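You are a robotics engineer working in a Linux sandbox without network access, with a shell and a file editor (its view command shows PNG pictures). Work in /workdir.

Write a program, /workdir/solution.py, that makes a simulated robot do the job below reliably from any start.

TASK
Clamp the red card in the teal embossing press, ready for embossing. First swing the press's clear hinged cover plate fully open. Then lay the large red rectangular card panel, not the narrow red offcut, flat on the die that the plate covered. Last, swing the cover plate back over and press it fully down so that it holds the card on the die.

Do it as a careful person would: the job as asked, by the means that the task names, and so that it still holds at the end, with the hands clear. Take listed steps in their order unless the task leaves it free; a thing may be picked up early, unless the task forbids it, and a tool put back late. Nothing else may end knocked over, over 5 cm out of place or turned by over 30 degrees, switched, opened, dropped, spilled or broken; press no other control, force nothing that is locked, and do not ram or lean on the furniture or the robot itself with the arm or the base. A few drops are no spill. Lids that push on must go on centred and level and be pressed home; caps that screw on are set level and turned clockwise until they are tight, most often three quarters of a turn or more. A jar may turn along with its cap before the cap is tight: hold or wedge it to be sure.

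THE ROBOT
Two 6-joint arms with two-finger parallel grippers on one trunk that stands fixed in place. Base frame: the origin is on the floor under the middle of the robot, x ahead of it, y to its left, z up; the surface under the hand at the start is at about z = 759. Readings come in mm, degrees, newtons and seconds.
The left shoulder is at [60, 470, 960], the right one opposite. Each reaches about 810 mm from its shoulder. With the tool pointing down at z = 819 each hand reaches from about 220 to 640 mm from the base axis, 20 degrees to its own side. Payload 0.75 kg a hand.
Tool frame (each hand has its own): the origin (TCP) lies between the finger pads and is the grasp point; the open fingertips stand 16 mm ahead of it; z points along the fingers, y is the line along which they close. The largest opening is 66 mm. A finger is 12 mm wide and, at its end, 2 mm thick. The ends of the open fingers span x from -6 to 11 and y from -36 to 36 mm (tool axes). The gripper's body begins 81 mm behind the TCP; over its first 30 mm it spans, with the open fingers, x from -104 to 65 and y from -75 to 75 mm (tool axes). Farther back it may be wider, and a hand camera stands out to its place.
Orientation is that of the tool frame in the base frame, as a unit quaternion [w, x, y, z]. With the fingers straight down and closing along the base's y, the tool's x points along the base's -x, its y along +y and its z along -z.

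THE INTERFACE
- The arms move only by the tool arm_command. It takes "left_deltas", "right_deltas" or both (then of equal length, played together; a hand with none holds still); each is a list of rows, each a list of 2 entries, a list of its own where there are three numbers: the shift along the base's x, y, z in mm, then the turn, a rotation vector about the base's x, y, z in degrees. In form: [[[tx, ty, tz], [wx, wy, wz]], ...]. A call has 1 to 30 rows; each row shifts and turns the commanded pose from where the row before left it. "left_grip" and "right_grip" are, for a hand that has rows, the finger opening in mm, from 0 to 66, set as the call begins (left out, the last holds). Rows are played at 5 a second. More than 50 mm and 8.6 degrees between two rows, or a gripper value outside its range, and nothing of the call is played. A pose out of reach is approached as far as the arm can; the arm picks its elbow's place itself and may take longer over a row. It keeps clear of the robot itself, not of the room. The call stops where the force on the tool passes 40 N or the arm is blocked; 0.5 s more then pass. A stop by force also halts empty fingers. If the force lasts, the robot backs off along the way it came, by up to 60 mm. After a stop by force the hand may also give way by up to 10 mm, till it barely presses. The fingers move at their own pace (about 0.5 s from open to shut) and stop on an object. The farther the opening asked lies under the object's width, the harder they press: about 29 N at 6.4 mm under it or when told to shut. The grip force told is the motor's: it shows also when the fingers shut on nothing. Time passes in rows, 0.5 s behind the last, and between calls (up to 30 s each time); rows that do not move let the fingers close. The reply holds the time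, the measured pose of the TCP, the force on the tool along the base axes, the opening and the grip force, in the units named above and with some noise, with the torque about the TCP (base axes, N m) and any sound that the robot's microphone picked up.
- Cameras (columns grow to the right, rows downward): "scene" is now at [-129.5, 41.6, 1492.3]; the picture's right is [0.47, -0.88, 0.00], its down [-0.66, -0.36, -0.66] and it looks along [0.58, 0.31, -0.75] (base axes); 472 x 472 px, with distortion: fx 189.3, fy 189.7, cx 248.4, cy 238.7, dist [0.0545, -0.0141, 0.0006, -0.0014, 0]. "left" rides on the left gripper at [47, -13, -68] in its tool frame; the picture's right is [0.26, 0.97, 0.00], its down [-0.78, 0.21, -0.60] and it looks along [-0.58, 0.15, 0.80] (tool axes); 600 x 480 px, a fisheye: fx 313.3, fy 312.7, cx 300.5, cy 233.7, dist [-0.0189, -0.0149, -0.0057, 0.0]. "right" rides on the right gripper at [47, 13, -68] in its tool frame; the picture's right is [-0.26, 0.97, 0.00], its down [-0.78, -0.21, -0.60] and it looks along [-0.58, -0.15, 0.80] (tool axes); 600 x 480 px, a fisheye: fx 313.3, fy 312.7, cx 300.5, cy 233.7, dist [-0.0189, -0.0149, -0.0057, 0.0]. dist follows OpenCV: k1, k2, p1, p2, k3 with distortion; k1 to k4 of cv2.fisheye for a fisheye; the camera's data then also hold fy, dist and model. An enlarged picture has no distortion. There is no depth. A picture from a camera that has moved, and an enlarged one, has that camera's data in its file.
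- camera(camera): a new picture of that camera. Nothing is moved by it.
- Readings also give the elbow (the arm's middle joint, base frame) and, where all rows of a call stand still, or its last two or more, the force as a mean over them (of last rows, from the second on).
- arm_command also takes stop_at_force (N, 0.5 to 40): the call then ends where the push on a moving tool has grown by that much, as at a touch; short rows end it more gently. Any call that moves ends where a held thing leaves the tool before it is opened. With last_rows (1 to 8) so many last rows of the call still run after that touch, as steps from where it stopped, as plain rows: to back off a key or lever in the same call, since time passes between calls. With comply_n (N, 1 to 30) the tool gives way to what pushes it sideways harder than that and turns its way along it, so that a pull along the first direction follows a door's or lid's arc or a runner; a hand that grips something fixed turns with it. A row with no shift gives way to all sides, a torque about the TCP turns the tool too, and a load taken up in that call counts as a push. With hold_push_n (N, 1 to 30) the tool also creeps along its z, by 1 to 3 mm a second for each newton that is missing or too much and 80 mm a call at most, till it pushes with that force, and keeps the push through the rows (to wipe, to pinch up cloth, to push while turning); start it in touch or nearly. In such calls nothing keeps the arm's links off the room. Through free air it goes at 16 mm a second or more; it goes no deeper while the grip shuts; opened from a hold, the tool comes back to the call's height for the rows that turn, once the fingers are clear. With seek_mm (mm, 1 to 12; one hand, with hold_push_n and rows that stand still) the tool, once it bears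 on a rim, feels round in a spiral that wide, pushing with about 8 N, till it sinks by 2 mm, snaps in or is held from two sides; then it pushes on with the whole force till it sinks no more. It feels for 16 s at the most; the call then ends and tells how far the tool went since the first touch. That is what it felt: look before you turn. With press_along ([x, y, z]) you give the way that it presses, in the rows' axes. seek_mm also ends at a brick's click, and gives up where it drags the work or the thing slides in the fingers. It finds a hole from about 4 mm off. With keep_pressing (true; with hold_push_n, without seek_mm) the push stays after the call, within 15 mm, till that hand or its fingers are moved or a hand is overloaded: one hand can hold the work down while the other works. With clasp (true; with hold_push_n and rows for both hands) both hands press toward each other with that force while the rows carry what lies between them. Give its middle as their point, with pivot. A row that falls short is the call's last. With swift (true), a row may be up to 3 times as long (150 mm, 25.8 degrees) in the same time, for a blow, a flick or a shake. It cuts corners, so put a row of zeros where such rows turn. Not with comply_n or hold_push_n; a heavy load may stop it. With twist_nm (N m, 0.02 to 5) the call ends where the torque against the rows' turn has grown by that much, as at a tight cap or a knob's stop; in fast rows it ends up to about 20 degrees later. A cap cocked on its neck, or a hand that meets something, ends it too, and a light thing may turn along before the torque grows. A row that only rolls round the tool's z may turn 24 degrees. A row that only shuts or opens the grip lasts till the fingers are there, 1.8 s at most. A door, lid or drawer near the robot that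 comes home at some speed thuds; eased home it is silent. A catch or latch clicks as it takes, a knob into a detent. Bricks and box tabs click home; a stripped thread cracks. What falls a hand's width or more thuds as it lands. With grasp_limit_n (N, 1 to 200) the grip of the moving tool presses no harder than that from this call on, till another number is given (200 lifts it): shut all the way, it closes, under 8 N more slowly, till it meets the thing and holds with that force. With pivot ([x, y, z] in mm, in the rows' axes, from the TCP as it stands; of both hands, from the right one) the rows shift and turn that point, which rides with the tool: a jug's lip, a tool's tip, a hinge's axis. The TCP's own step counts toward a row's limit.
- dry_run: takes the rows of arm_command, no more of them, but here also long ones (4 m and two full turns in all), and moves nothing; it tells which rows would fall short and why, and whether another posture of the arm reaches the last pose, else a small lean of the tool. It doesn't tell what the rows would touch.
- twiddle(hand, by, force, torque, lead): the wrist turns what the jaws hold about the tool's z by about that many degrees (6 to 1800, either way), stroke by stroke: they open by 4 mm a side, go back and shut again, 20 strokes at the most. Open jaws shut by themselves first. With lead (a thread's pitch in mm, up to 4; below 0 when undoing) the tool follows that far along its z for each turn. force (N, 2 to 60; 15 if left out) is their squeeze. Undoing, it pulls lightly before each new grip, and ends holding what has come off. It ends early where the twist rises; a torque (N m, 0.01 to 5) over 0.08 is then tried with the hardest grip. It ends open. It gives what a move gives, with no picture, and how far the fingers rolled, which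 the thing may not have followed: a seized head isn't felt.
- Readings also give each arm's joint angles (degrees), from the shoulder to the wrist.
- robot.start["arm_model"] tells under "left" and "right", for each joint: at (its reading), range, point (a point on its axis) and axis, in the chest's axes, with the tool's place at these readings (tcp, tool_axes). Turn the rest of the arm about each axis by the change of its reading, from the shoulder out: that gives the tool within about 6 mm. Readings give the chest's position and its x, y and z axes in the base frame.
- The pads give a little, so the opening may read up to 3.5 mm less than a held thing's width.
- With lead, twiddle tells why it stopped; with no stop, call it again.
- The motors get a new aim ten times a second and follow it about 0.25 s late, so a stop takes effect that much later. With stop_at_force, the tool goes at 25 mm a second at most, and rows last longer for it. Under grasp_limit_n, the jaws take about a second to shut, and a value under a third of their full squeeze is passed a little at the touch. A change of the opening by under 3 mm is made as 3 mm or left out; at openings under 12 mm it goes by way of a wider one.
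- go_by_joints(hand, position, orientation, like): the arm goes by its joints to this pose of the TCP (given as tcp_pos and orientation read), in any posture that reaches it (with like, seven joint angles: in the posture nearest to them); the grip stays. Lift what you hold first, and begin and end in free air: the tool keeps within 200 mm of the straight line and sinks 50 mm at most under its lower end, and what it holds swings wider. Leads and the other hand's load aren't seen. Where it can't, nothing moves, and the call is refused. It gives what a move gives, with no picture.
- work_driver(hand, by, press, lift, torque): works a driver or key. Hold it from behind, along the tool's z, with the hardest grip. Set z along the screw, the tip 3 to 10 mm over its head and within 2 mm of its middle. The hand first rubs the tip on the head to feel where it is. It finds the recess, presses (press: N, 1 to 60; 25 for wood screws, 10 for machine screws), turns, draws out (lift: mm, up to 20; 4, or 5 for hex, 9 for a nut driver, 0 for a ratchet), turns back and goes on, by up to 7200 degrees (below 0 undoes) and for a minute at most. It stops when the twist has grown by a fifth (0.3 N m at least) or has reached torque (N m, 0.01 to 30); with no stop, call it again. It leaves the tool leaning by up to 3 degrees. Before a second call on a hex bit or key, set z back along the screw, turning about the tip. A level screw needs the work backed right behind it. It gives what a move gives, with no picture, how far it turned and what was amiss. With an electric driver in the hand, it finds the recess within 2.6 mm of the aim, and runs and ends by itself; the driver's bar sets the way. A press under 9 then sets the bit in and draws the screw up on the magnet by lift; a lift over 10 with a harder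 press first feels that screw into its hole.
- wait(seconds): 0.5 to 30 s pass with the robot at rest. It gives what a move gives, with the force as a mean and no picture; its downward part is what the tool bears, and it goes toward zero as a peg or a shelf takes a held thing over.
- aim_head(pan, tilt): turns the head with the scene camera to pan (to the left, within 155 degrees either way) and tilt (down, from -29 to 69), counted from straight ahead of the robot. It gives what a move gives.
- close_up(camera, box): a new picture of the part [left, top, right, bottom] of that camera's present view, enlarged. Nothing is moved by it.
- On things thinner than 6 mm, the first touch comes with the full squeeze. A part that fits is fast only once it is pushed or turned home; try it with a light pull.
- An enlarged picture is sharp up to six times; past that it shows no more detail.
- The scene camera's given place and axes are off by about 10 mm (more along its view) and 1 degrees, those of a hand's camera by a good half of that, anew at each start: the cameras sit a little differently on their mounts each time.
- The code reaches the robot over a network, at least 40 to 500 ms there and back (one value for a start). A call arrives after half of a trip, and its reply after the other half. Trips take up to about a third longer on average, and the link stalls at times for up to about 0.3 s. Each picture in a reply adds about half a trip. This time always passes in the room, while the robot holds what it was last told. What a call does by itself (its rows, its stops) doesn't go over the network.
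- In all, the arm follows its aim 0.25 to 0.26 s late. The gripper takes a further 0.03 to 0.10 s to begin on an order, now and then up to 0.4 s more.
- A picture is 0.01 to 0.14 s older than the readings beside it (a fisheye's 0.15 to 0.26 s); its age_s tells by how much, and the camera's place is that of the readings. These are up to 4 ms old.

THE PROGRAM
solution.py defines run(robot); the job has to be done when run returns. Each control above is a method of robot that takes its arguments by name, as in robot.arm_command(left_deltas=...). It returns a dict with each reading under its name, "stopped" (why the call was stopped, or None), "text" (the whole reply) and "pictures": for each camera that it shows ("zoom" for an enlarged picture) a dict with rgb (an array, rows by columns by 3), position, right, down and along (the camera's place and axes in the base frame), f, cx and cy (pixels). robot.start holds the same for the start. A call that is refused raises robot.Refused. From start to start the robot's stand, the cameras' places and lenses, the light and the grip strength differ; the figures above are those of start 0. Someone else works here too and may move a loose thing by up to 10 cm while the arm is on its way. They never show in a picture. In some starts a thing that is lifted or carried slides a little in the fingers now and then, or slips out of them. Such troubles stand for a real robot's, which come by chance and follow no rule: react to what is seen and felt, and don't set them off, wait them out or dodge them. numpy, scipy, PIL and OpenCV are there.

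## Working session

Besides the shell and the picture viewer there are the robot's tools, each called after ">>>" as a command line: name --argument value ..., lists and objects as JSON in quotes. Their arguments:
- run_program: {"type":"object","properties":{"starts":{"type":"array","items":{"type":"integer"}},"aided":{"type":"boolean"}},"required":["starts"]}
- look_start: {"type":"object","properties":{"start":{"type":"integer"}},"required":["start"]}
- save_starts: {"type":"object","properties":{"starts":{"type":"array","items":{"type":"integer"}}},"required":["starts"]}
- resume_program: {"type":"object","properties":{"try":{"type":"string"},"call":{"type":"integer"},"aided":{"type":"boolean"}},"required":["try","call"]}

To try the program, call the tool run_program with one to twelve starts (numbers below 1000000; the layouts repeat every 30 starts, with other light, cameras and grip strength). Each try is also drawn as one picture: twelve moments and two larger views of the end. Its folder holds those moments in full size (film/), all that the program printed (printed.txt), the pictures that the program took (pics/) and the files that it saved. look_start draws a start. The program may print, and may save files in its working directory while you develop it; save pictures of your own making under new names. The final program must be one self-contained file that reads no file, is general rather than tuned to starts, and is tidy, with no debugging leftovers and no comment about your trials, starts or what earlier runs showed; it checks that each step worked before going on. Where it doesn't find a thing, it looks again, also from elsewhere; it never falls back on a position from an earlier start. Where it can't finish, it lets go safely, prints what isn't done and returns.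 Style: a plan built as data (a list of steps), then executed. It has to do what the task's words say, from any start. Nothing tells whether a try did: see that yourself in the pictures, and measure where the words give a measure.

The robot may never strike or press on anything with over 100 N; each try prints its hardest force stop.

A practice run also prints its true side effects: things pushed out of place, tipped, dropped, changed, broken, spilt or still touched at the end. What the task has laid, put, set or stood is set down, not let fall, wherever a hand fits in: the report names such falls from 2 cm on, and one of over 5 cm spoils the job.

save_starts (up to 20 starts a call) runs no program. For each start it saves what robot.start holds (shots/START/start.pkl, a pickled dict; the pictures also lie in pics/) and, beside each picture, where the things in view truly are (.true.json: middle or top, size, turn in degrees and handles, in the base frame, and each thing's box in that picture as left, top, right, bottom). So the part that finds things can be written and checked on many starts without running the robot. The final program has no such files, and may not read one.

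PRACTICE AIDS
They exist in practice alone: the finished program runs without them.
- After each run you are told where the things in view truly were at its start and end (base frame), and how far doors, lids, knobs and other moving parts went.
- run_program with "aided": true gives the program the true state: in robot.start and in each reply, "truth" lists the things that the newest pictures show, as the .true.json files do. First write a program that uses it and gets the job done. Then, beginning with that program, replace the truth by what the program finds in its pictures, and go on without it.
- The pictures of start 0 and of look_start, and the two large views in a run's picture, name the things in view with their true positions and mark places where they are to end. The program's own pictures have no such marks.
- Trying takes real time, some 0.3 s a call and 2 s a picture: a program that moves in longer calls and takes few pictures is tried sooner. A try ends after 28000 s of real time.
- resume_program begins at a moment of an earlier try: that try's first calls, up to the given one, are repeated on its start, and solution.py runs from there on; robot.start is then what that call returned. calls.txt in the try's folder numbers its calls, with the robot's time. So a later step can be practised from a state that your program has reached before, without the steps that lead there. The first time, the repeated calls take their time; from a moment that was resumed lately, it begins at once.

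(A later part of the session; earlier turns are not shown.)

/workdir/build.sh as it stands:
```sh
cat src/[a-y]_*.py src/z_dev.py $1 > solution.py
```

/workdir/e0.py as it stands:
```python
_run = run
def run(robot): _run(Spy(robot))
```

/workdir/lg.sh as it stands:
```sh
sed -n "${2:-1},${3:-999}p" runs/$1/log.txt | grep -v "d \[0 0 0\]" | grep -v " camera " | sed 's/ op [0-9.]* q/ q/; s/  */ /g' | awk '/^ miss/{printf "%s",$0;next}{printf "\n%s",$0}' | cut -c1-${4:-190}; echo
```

>>> run_program --starts '[2,4,7,9]' --aided true

```text
start 2: the program ran to its end; ended at 230 s after 167 calls; force stops 0; side effects: none; picture: runs/017_start2/film.png
truly, at the start (base frame, mm): press cover plate middle [403.0, 21.0, 801.0], turned to -0.0 degrees (shut 0.0, open 108.0); card panel middle [400.0, 300.0, 857.0], turned -90.0 degrees; die of the embossing press top [405.0, 20.0, 799.0], turned -90.0 degrees; floating hinge of the press cover middle [405.0, -44.0, 801.0], slid to -0.3 (shut 0.0, open 1.0); pen pot middle [400.0, 300.0, 808.0], turned -90.0 degrees; press bed middle [405.0, 22.0, 794.0], slid to 0.0 (shut 0.0, open 250.0); press crank middle [530.0, 147.0, 809.0], turned to 0.0 degrees (shut 0.0, open 1800.0); roller bearings middle [530.0, 20.0, 823.0], slid to -0.0 (shut 0.0, open 3.0); press roller middle [530.0, 20.0, 820.0], turned to -0.0 degrees (shut 0.0, open 360.0); embossing press middle [530.0, 20.0, 815.0], turned -90.0 degrees; gift tag middle [676.0, 224.0, 769.0], turned -124.0 degrees; cover of the winter card middle [648.0, 380.0, 763.0], turned to -0.0 degrees (shut 0.0, open 170.0)
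truly, at the end (base frame, mm): press cover plate middle [403.0, 21.0, 802.0], turned to 0.0 degrees (shut 0.0, open 108.0); card panel middle [404.0, 18.0, 799.0], turned -90.0 degrees; die of the embossing press top [405.0, 20.0, 799.0], turned -90.0 degrees; pen pot middle [400.0, 300.0, 808.0], turned -90.0 degrees; floating hinge of the press cover middle [405.0, -44.0, 802.0], slid to 0.1 (shut 0.0, open 1.0); press bed middle [405.0, 22.0, 794.0], slid to 0.0 (shut 0.0, open 250.0); paper sheet middle [581.0, 655.0, 761.0], its own corners [[560.0, 782.0, 759.0], [456.0, 688.0, 759.0], [602.0, 528.0, 762.0], [705.0, 622.0, 762.0]], 100% lying open; paper sheet middle [584.0, 660.0, 761.0], its own corners [[560.0, 786.0, 759.0], [459.0, 690.0, 759.0], [607.0, 533.0, 762.0], [708.0, 629.0, 762.0]], 100% lying open; cover of the winter card middle [648.0, 380.0, 763.0], turned to -0.0 degrees (shut 0.0, open 170.0); winter card middle [648.0, 380.0, 762.0], turned -90.0 degrees; roller bearings middle [530.0, 20.0, 823.0], slid to -0.0 (shut 0.0, open 3.0); press roller middle [530.0, 20.0, 820.0], turned to 0.0 degrees (shut 0.0, open 360.0); press crank middle [530.0, 147.0, 809.0], turned to 0.1 degrees (shut 0.0, open 1800.0); embossing press middle [530.0, 20.0, 815.0], turned -90.0 degrees; gift tag middle [696.0, 535.0, 771.0], turned -76.0 degrees
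truly, parts that move: press cover plate turns from 0 (shut) to 108 (open) degrees: -0 at the start, -0 to 108 on the way, 0 at the end; floating hinge of the press cover slides from 0 (shut) to 1 (open) mm: -0.3 at the start, -0.6 to 1.2 on the way, 0.1 at the end; press bed slides from 0 (shut) to 250 (open) mm: 0 at the start, 0 to 0 on the way, 0 at the end; press crank turns from 0 (shut) to 1800 (open) degrees: 0 at the start, 0 to 0.1 on the way, 0.1 at the end; roller bearings slides from 0 (shut) to 3 (open) mm: -0 at the start, -0 to -0 on the way, -0 at the end; press roller turns from 0 (shut) to 360 (open) degrees: -0 at the start, -0 to -0 on the way, 0 at the end; cover of the winter card turns from 0 (shut) to 170 (open) degrees: -0 at the start, -0 to -0 on the way, -0 at the end
The card is clamped on the die.

start 4: the program ran to its end; ended at 273 s after 167 calls; force stops 0; side effects: none; picture: runs/017_start4/film.png
truly, at the start (base frame, mm): press cover plate middle [403.0, -29.0, 801.0], turned to -0.0 degrees (shut 0.0, open 108.0); card panel middle [400.0, 250.0, 857.0], turned -90.0 degrees; die of the embossing press top [405.0, -30.0, 799.0], turned -90.0 degrees; floating hinge of the press cover middle [405.0, -94.0, 801.0], slid to -0.3 (shut 0.0, open 1.0); press bed middle [405.0, -28.0, 794.0], slid to 0.0 (shut 0.0, open 250.0); roller bearings middle [530.0, -30.0, 823.0], slid to -0.0 (shut 0.0, open 3.0); press roller middle [530.0, -30.0, 820.0], turned to -0.0 degrees (shut 0.0, open 360.0); pen pot middle [400.0, 250.0, 808.0], turned -90.0 degrees; embossing press middle [530.0, -30.0, 815.0], turned -90.0 degrees; press crank middle [530.0, 97.0, 809.0], turned to 0.0 degrees (shut 0.0, open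 1800.0)
truly, at the end (base frame, mm): press cover plate middle [403.0, -29.0, 802.0], turned to 0.0 degrees (shut 0.0, open 108.0); card panel middle [407.0, -32.0, 799.0], turned -91.0 degrees; die of the embossing press top [405.0, -30.0, 799.0], turned -90.0 degrees; floating hinge of the press cover middle [405.0, -94.0, 802.0], slid to 0.1 (shut 0.0, open 1.0); pen pot middle [400.0, 250.0, 808.0], turned -90.0 degrees; press bed middle [405.0, -28.0, 794.0], slid to 0.0 (shut 0.0, open 250.0); roller bearings middle [530.0, -30.0, 823.0], slid to -0.0 (shut 0.0, open 3.0); press roller middle [530.0, -30.0, 820.0], turned to 0.0 degrees (shut 0.0, open 360.0); paper sheet middle [581.0, 605.0, 761.0], its own corners [[560.0, 732.0, 759.0], [456.0, 638.0, 759.0], [602.0, 478.0, 762.0], [705.0, 572.0, 762.0]], 100% lying open; paper sheet middle [584.0, 610.0, 761.0], its own corners [[560.0, 736.0, 759.0], [459.0, 640.0, 759.0], [607.0, 483.0, 762.0], [708.0, 579.0, 762.0]], 100% lying open; embossing press middle [530.0, -30.0, 815.0], turned -90.0 degrees
truly, parts that move: press cover plate turns from 0 (shut) to 108 (open) degrees: -0 at the start, -0 to 108 on the way, 0 at the end; floating hinge of the press cover slides from 0 (shut) to 1 (open) mm: -0.3 at the start, -0.6 to 0.1 on the way, 0.1 at the end; press bed slides from 0 (shut) to 250 (open) mm: 0 at the start, 0 to 0 on the way, 0 at the end; roller bearings slides from 0 (shut) to 3 (open) mm: -0 at the start, -0 to -0 on the way, -0 at the end; press roller turns from 0 (shut) to 360 (open) degrees: -0 at the start, -0 to -0 on the way, 0 at the end; press crank turns from 0 (shut) to 1800 (open) degrees: 0 at the start, 0 to 0.1 on the way, 0.1 at the end; cover of the winter card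 turns from 0 (shut) to 170 (open) degrees: -0 at the start, -0 to -0 on the way, -0 at the end
seat the card in the die's frame: it found no way there; nothing moved
The card is clamped on the die.

start 7: the program ran to its end; ended at 231 s after 165 calls; force stops 0; side effects: none; picture: runs/017_start7/film.png
truly, at the start (base frame, mm): press cover plate middle [403.0, -29.0, 801.0], turned to -0.0 degrees (shut 0.0, open 108.0); card panel middle [400.0, 250.0, 857.0], turned -90.0 degrees; die of the embossing press top [405.0, -30.0, 799.0], turned -90.0 degrees; pen pot middle [400.0, 250.0, 808.0], turned -90.0 degrees; press crank middle [530.0, 97.0, 809.0], turned to 0.0 degrees (shut 0.0, open 1800.0); floating hinge of the press cover middle [405.0, -94.0, 801.0], slid to -0.3 (shut 0.0, open 1.0); press bed middle [405.0, -28.0, 794.0], slid to 0.0 (shut 0.0, open 250.0); roller bearings middle [530.0, -30.0, 823.0], slid to -0.0 (shut 0.0, open 3.0); press roller middle [530.0, -30.0, 820.0], turned to -0.0 degrees (shut 0.0, open 360.0); embossing press middle [530.0, -30.0, 815.0], turned -90.0 degrees; cover of the winter card middle [648.0, 330.0, 763.0], turned to -0.0 degrees (shut 0.0, open 170.0); gift tag middle [676.0, 174.0, 769.0], turned -124.0 degrees
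truly, at the end (base frame, mm): press cover plate middle [403.0, -29.0, 802.0], turned to 0.0 degrees (shut 0.0, open 108.0); card panel middle [403.0, -34.0, 799.0], turned -90.0 degrees; die of the embossing press top [405.0, -30.0, 799.0], turned -90.0 degrees; floating hinge of the press cover middle [405.0, -94.0, 802.0], slid to 0.1 (shut 0.0, open 1.0); pen pot middle [400.0, 250.0, 808.0], turned -90.0 degrees; press bed middle [405.0, -28.0, 794.0], slid to 0.0 (shut 0.0, open 250.0); paper sheet middle [581.0, 605.0, 761.0], its own corners [[560.0, 732.0, 759.0], [456.0, 638.0, 759.0], [602.0, 478.0, 762.0], [705.0, 572.0, 762.0]], 100% lying open; paper sheet middle [584.0, 610.0, 761.0], its own corners [[560.0, 736.0, 759.0], [459.0, 640.0, 759.0], [607.0, 483.0, 762.0], [708.0, 579.0, 762.0]], 100% lying open; roller bearings middle [530.0, -30.0, 823.0], slid to -0.0 (shut 0.0, open 3.0); press roller middle [530.0, -30.0, 820.0], turned to 0.0 degrees (shut 0.0, open 360.0); embossing press middle [530.0, -30.0, 815.0], turned -90.0 degrees; cover of the winter card middle [648.0, 330.0, 763.0], turned to -0.0 degrees (shut 0.0, open 170.0); winter card middle [648.0, 330.0, 762.0], turned -90.0 degrees; gift tag middle [696.0, 485.0, 771.0], turned -76.0 degrees
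truly, parts that move: press cover plate turns from 0 (shut) to 108 (open) degrees: -0 at the start, -0 to 108 on the way, 0 at the end; press crank turns from 0 (shut) to 1800 (open) degrees: 0 at the start, 0 to 0.1 on the way, 0.1 at the end; floating hinge of the press cover slides from 0 (shut) to 1 (open) mm: -0.3 at the start, -0.6 to 0.1 on the way, 0.1 at the end; press bed slides from 0 (shut) to 250 (open) mm: 0 at the start, 0 to 0 on the way, 0 at the end; roller bearings slides from 0 (shut) to 3 (open) mm: -0 at the start, -0 to -0 on the way, -0 at the end; press roller turns from 0 (shut) to 360 (open) degrees: -0 at the start, -0 to -0 on the way, 0 at the end; cover of the winter card turns from 0 (shut) to 170 (open) degrees: -0 at the start, -0 to -0 on the way, -0 at the end
The card is clamped on the die.

start 9: the program ran to its end; ended at 236 s after 163 calls; force stops 0; side effects: none; picture: runs/017_start9/film.png
truly, at the start (base frame, mm): press cover plate middle [403.0, 71.0, 801.0], turned to -0.0 degrees (shut 0.0, open 108.0); card panel middle [400.0, 350.0, 857.0], turned -90.0 degrees; die of the embossing press top [405.0, 70.0, 799.0], turned -90.0 degrees; press bed middle [405.0, 72.0, 794.0], slid to 0.0 (shut 0.0, open 250.0); pen pot middle [400.0, 350.0, 808.0], turned -90.0 degrees; roller bearings middle [530.0, 70.0, 823.0], slid to -0.0 (shut 0.0, open 3.0); press roller middle [530.0, 70.0, 820.0], turned to -0.0 degrees (shut 0.0, open 360.0); press crank middle [530.0, 196.0, 809.0], turned to 0.0 degrees (shut 0.0, open 1800.0); embossing press middle [530.0, 70.0, 815.0], turned -90.0 degrees
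truly, at the end (base frame, mm): press cover plate middle [403.0, 71.0, 802.0], turned to 0.0 degrees (shut 0.0, open 108.0); card panel middle [406.0, 69.0, 799.0], turned -90.0 degrees; die of the embossing press top [405.0, 70.0, 799.0], turned -90.0 degrees; pen pot middle [400.0, 350.0, 808.0], turned -90.0 degrees; floating hinge of the press cover middle [405.0, 6.0, 802.0], slid to 0.1 (shut 0.0, open 1.0); press crank middle [530.0, 196.0, 809.0], turned to 0.1 degrees (shut 0.0, open 1800.0); cover of the winter card middle [648.0, 430.0, 763.0], turned to -0.0 degrees (shut 0.0, open 170.0); winter card middle [648.0, 430.0, 762.0], turned -90.0 degrees; press bed middle [405.0, 72.0, 794.0], slid to 0.0 (shut 0.0, open 250.0); paper sheet middle [581.0, 705.0, 761.0], its own corners [[560.0, 832.0, 759.0], [457.0, 738.0, 759.0], [602.0, 578.0, 762.0], [705.0, 672.0, 762.0]], 100% lying open; paper sheet middle [584.0, 710.0, 761.0], its own corners [[560.0, 836.0, 759.0], [459.0, 740.0, 759.0], [607.0, 583.0, 762.0], [709.0, 679.0, 762.0]], 100% lying open
truly, parts that move: press cover plate turns from 0 (shut) to 108 (open) degrees: -0 at the start, -0 to 108 on the way, 0 at the end; press bed slides from 0 (shut) to 250 (open) mm: 0 at the start, 0 to 0 on the way, 0 at the end; roller bearings slides from 0 (shut) to 3 (open) mm: -0 at the start, -0 to -0 on the way, -0 at the end; press roller turns from 0 (shut) to 360 (open) degrees: -0 at the start, -0 to -0 on the way, 0 at the end; press crank turns from 0 (shut) to 1800 (open) degrees: 0 at the start, 0 to 0.1 on the way, 0.1 at the end; floating hinge of the press cover slides from 0 (shut) to 1 (open) mm: -0.3 at the start, -0.6 to 0.2 on the way, 0.1 at the end; cover of the winter card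 turns from 0 (shut) to 170 (open) degrees: -0 at the start, -0 to -0 on the way, -0 at the end
The card is clamped on the die.
```

```bash
cd /workdir && python3 summ.py 017; grep -H MARGIN runs/017*/log.txt | cut -c1-250; grep -n -A12 "STEP seat" runs/017_start4/log.txt | cut -c1-220 | head -60
```

```text
017_start2 GOTLNCP laid ['([4.6, -4.9, -0.0], 0.0)'] ['([-0.9, -2.1, 0.0], -0.1)'] F28#162 low [(0.76, 'fit04', 'press'), (0.74, 'fit11', 'press'), (0.74, 'fit21', 'press'), (0.69, 'fit30', 'press'), (0.74, 'fit37', 'press'), (0.77, 'fit46', 'press')] ["#152   ['heard: thud']"]
017_start4 GOTLNSCP laid ['([6.8, -0.6, -0.0], -2.3)'] ['([2.4, -2.1, -0.0], -1.4)'] F28#161 low [(0.76, 'fit04', 'press'), (0.76, 'fit11', 'press'), (0.74, 'fit21', 'press'), (0.72, 'fit30', 'press'), (0.74, 'fit37', 'press'), (0.76, 'fit46', 'press')] []
      seat the card in the die's frame: it found no way there; nothing moved
017_start7 GOTLNCP laid ['([4.9, -5.8, 0.0], 0.9)'] ['([-1.7, -3.7, -0.0], -0.3)'] F26#160 low [(0.75, 'fit04', 'press'), (0.74, 'fit10', 'press'), (0.73, 'fit20', 'press'), (0.68, 'fit29', 'press'), (0.72, 'fit36', 'press'), (0.75, 'fit45', 'press')] []
017_start9 GOTLNCP laid ['([4.3, -5.0, -0.0], 0.1)'] ['([1.2, -0.9, -0.0], 0.1)'] F26#158 low [(0.78, 'fit04', 'press'), (0.76, 'fit11', 'press'), (0.76, 'fit21', 'press'), (0.75, 'fit30', 'press'), (0.77, 'fit36', 'press'), (0.76, 'fit45', 'press')] []
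runs/017_start2/log.txt:MARGIN 0 down []
runs/017_start2/log.txt:MARGIN 0 back ['right hand would fall short: row 8, 9, 10, 11, 12 (row 8: the arm woul']
runs/017_start2/log.txt:MARGIN 108.0 down ['right hand would fall short: row 10, 11, 12 (row 10: the arm would mee']
runs/017_start2/log.txt:MARGIN 108.0 back []
runs/017_start4/log.txt:MARGIN 0 down []
runs/017_start4/log.txt:MARGIN 0 back ['right hand would fall short: row 6, 7, 8, 9, 10, 11, 12 (row 6: the ar']
runs/017_start4/log.txt:MARGIN 108.0 down ['right hand would fall short: row 11, 12 (row 11: the arm would meet th']
runs/017_start4/log.txt:MARGIN 108.0 back []
runs/017_start7/log.txt:MARGIN 0 down []
runs/017_start7/log.txt:MARGIN 0 back ['right hand would fall short: row 8, 9, 10, 11, 12 (row 8: the arm woul']
runs/017_start7/log.txt:MARGIN 108.0 down ['right hand would fall short: row 11, 12 (row 11: the arm would meet th']
runs/017_start7/log.txt:MARGIN 108.0 back []
runs/017_start9/log.txt:MARGIN 0 down []
runs/017_start9/log.txt:MARGIN 0 back ['right hand would fall short: row 8, 9, 10, 11, 12 (row 8: the arm woul']
runs/017_start9/log.txt:MARGIN 108.0 down ['right hand would fall short: row 11, 12 (row 11: the arm would meet th']
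runs/017_start9/log.txt:MARGIN 108.0 back []
183:STEP seat the card in the die's frame
184-  #102 t155.6 l d [0 0 0] p [385.5, 30.3, 979.2] F [-11.3, 17.2, -5.3] op 29.9 q [55 24 76 -3 58 11]  
185-  #103 t157.6 l d [ 29.4 -33.6 -91.2] p [410.1, -4.2, 886.3] F [-12.6, 17.2, 0.8] op 43.9 q [54 37 72 -3 48 11]  
186-      miss [-1.6 -0.5 -1. ] [0.1 0.5 0.1]
187-  #104 t158.6 l d [0 0 0] p [410.3, -4.4, 886.5] F [-11.5, 15.4, 0.9] op 43.9 q [54 37 72 -3 48 11]  
188-  #105 camera left cover 108.0 bed 0.0 card [412.0, -30.0, 800.0] -92.0 0
189-    fit34 press_outline 1.00 shift [-13.2  -3.3   2.1] turn [-0.5  0.7 -1. ] at [392.1 -47.5 801.1] 1.4s
190-  #106 t161.5 l d [0 0 0] p [410.9, -5.2, 887.0] F [-6.4, 9.1, 2.5] op 43.9 q [54 37 72 -3 48 11]  
191-  #107 camera left cover 108.0 bed 0.0 card [412.0, -30.0, 800.0] -92.0 0
192-    fit35 press_outline 1.00 shift [ 0.1 -0.1 -0.2] turn [ 0.  0. -0.] at [406.6 -43.4 798.8] 1.3s
193-  #108 t165.7 l d [-17.   -0.8 -61. ] p [397.8, -6.4, 831.9] F [4.1, -4.5, 5.7] op 43.9 q [55 40 77 -2 39 11]  
194-      miss [-0.9  0.9  0.8] [ 0.   0.  -0.1]
195-  #109 t166.7 l d [0 0 0] p [397.6, -6.2, 831.5] F [2.9, -2.6, 6.0] op 43.9 q [55 40 78 -2 39 11]  
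```

```bash
cd /workdir && sh lg.sh 017_start4 183 232 200; sh lg.sh 017_start2 255 290 200
```

```text
STEP seat the card in the die's frame
 #103 t157.6 l d [ 29.4 -33.6 -91.2] p [410.1, -4.2, 886.3] F [-12.6, 17.2, 0.8] q [54 37 72 -3 48 11]  miss [-1.6 -0.5 -1. ] [0.1 0.5 0.1]
 fit34 press_outline 1.00 shift [-13.2 -3.3 2.1] turn [-0.5 0.7 -1. ] at [392.1 -47.5 801.1] 1.4s
 fit35 press_outline 1.00 shift [ 0.1 -0.1 -0.2] turn [ 0. 0. -0.] at [406.6 -43.4 798.8] 1.3s
 #108 t165.7 l d [-17. -0.8 -61. ] p [397.8, -6.4, 831.9] F [4.1, -4.5, 5.7] q [55 40 77 -2 39 11]  miss [-0.9 0.9 0.8] [ 0. 0. -0.1]
 fit36 card_outline 1.00 shift [1.3 0.6 0.6] turn [-0. -0.4 0.4] at [414.7 -43.4 799.6] 0.6s
 #112 t173.5 l d [-5. -4.5 22.2] p [398.3, -10.5, 818.7] F [6.6, -5.1, 10.1] q [56 41 80 -6 34 17]  miss [ 8.3 -2.2 0. ] [-1.6 -1.6 0.3]
 #113 t175.7 l d [ 1.3 -2.7 74. ] p [391.2, -7.8, 855.3] F [-0.1, 1.9, -9.4] q [56 38 77 -4 43 15]  miss [ -7.1 2.7 -33.4] [ 2.5 2.2 -0.1]
 #114 t179.7 l d [-30.6 32.5 135.7] p [364.4, 18.2, 996.4] F [0.1, 1.5, -8.3] q [57 22 74 -4 60 15]  miss [ 4.1 -6.7 5.2] [ 0.1 -0.5 0.3]
seat the card in the die's frame: it found no way there; nothing moved
STEP see how things stand
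 #115 t182.8 l d [-31.4 31.9 39.9] p [333.6, 49.3, 1040.2] F [-0.1, 0.8, -9.9] q [58 13 81 -4 64 16]  miss [ 0.8 -1. 3.8] [-0.4 0.2 -0.1]
 #118 close_up scene cover 108.0 bed 0.0 card [407.0, -32.0, 799.0] -91.0 0
 fit37 press_outline 0.74 shift [-0.2 -0. -0.3] turn [0.1 0.5 0. ] at [406.3 -43.4 798.7] 0.9s
 fit38 press_outline 0.99 shift [ 0.4 -0.1 -1.1] turn [0.2 0.3 0. ] at [407. -43.4 797.9] 0.8s
 #120 close_up scene cover 108.0 bed 0.0 card [407.0, -32.0, 799.0] -91.0 0
 fit39 card_outline 1.00 shift [-13.6 1.2 19.4] turn [-0.1 0. -0.1] at [408.7 -45.6 798.6] 0.2s
 #121 close_up scene cover 108.0 bed 0.0 card [407.0, -32.0, 799.0] -91.0 0
 fit40 card_outline 1.00 shift [-0.2 0.1 -0. ] turn [-0. 0. 0.] at [408.5 -45.5 799. ] 0.3s
SURVEY angle 108.0 loose ([404.9, 236.6, 856.3], -0.8) held False laid ([2.4, -2.1, -0.0], -1.4) pressed False
STEP swing the cover plate back
 #122 t194.9 r d [-22.5 123.1 -51.7] p [245.5, -116.2, 982.9] F [0.4, -14.1, -1.5] q [ 87 6 116 117 -69 124]  miss [ 1. -1.3 -0.5] [-1. 0.1 -0. ]
 fit41 press_outline 0.98 shift [ 6.3 -8.9 -2.7] turn [-1.6 -1.6 -2.1] at [420.6 -62.7 798. ] 1.4s
 #125 t199.6 r d [ 12.2 -10.4 -66.6] p [256.7, -124.4, 921.8] F [-1.7, 3.7, 6.5] q [ 86 14 120 111 -66 136]  miss [ 0.7 -0.8 1.5] [-0.2 0.1 -0.1]
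 fit42 press_outline 0.97 shift [-0. 3.3 1.3] turn [0.3 0.1 0.4] at [405.2 -38.4 800.5] 0.4s
 #128 t204.4 r d [39.6 8.2 -6.7] p [295.4, -120.6, 911.2] F [-4.2, -12.6, 3.2] q [ 79 17 119 107 -61 137]  miss [-0.6 0.2 -0.4] [ 0.3 0.3 -0.5]


 #143 t184.8 r d [ 1.8 8.2 -10.9] p [315.6, 45.1, 861.4] F [-1.4, 1.7, 4.8] q [ 78 39 92 94 -47 73]  miss [0.5 2.9 0.7] [ 0.5 0.1 -0.2]
 #144 t186.4 r d [2.3 5.1 7.5] p [314.4, 46.6, 844.9] F [1.1, 16.1, -4.4] q [ 76 38 98 82 -39 69]  miss [-2.7 -0. -3.4] [-0.2 0.8 0.7]
 fit44 press_outline 0.90 shift [-4.5 -2.1 -2.6] turn [-0.2 0.6 0.1] at [366.5 30.5 795.5] 0.2s
 #147 t188.9 r d [-6.9 0. -9.7] p [309.5, 45.5, 834.9] F [3.0, 15.7, -11.5] q [ 75 38 102 69 -34 66]  miss [ 2. -1. -0.4] [ 0.4 0.5 -0.4]
 #148 t190.3 r d [-7.9 1.4 -8.6] p [302.4, 45.9, 826.6] F [3.1, 13.6, -12.7] q [ 73 37 106 52 -29 66]  miss [ 0.8 -1. 0.3] [-0.2 0.6 0.6]
 #149 t193.1 r d [ -2.7 -2.7 -25.9] p [300.1, 46.8, 823.0] F [0.3, -0.5, 5.8] q [ 72 37 106 47 -30 66]  miss [ 0.1 -1.2 2.7] [ 0.3 -0.2 0.1]
 #150 t196.7 r d [-2.4 7.3 -4.4] p [298.6, 50.5, 815.4] F [-2.4, -12.3, 7.4] q [ 73 39 105 47 -31 63]  miss [-0.1 1.8 1.3] [ 0.5 0.3 -0.3]
 #151 t199.7 r d [-0.6 -1.2 -7.3] p [297.4, 51.5, 810.8] F [-0.7, -5.1, 3.6] q [ 73 40 105 45 -31 60]  miss [-0.9 2.6 2.9] [ 0.4 -0.1 0.4]
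 #152 t201.7 r d [-13.6 -13.8 16.4] p [285.8, 33.3, 808.4] F [5.2, 13.2, -10.7] q [ 74 38 110 44 -33 62] ['heard: thud'] miss [ 2.2 -3.7 -2.4] [-0.8 -0.1 -0.1]
 #153 t206.3 r d [ 27.3 -296.6 205.7] p [313.0, -254.4, 1031.0] F [5.0, 13.2, -0.3] q [ 60 -29 144 106 -36 46]  miss [ 1.8 7.8 15.3] [-0.2 -0.5 -1.5]
 #155 close_up scene cover 0.0 bed 0.0 card [404.0, 18.0, 799.0] -90.0 0
 fit45 press_outline 0.93 shift [-0.6 -0.1 0.9] turn [0.2 0.3 0.1] at [370.9 32.5 799.9] 1.0s
 fit46 press_outline 0.77 shift [-0.4 0. 0.5] turn [0.1 0.2 0.1] at [371.1 32.6 799.5] 1.0s
 #156 close_up scene cover 0.0 bed 0.0 card [404.0, 18.0, 799.0] -90.0 0
 fit47 card_outline 1.00 shift [ 0. 0.2 -0. ] turn [-0. -0.1 -0. ] at [370.7 30.6 799. ] 0.3s
SURVEY angle -1.0 loose ([362.7, 312.6, 856.4], 0.7) held False laid ([-0.9, -2.1, 0.0], -0.1) pressed False
STEP press the cover plate down
 #157 t213.1 r d [ -16.7 276.1 -176.5] p [292.5, 14.7, 860.3] F [-4.8, -10.9, 6.2] q [ 71 26 111 70 -19 35]  miss [ 1.6 -3.5 5.8] [0.1 0.3 0.2]
 fit48 press_outline 0.87 shift [-1.5 -2.5 -1.6] turn [-0.4 0.4 -0.3] at [369.6 28.9 796.6] 0.4s
 #160 t215.8 r d [ 30.1 37. -28.5] p [323.4, 50.9, 828.7] F [-6.2, -11.4, 5.7] q [ 69 36 99 76 -18 28]  miss [-0.9 -0.7 -4.2] [-0.3 0.3 -0. ]
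```

```bash
cd /workdir && sh build.sh e0.py
```

```text
(no output)
```

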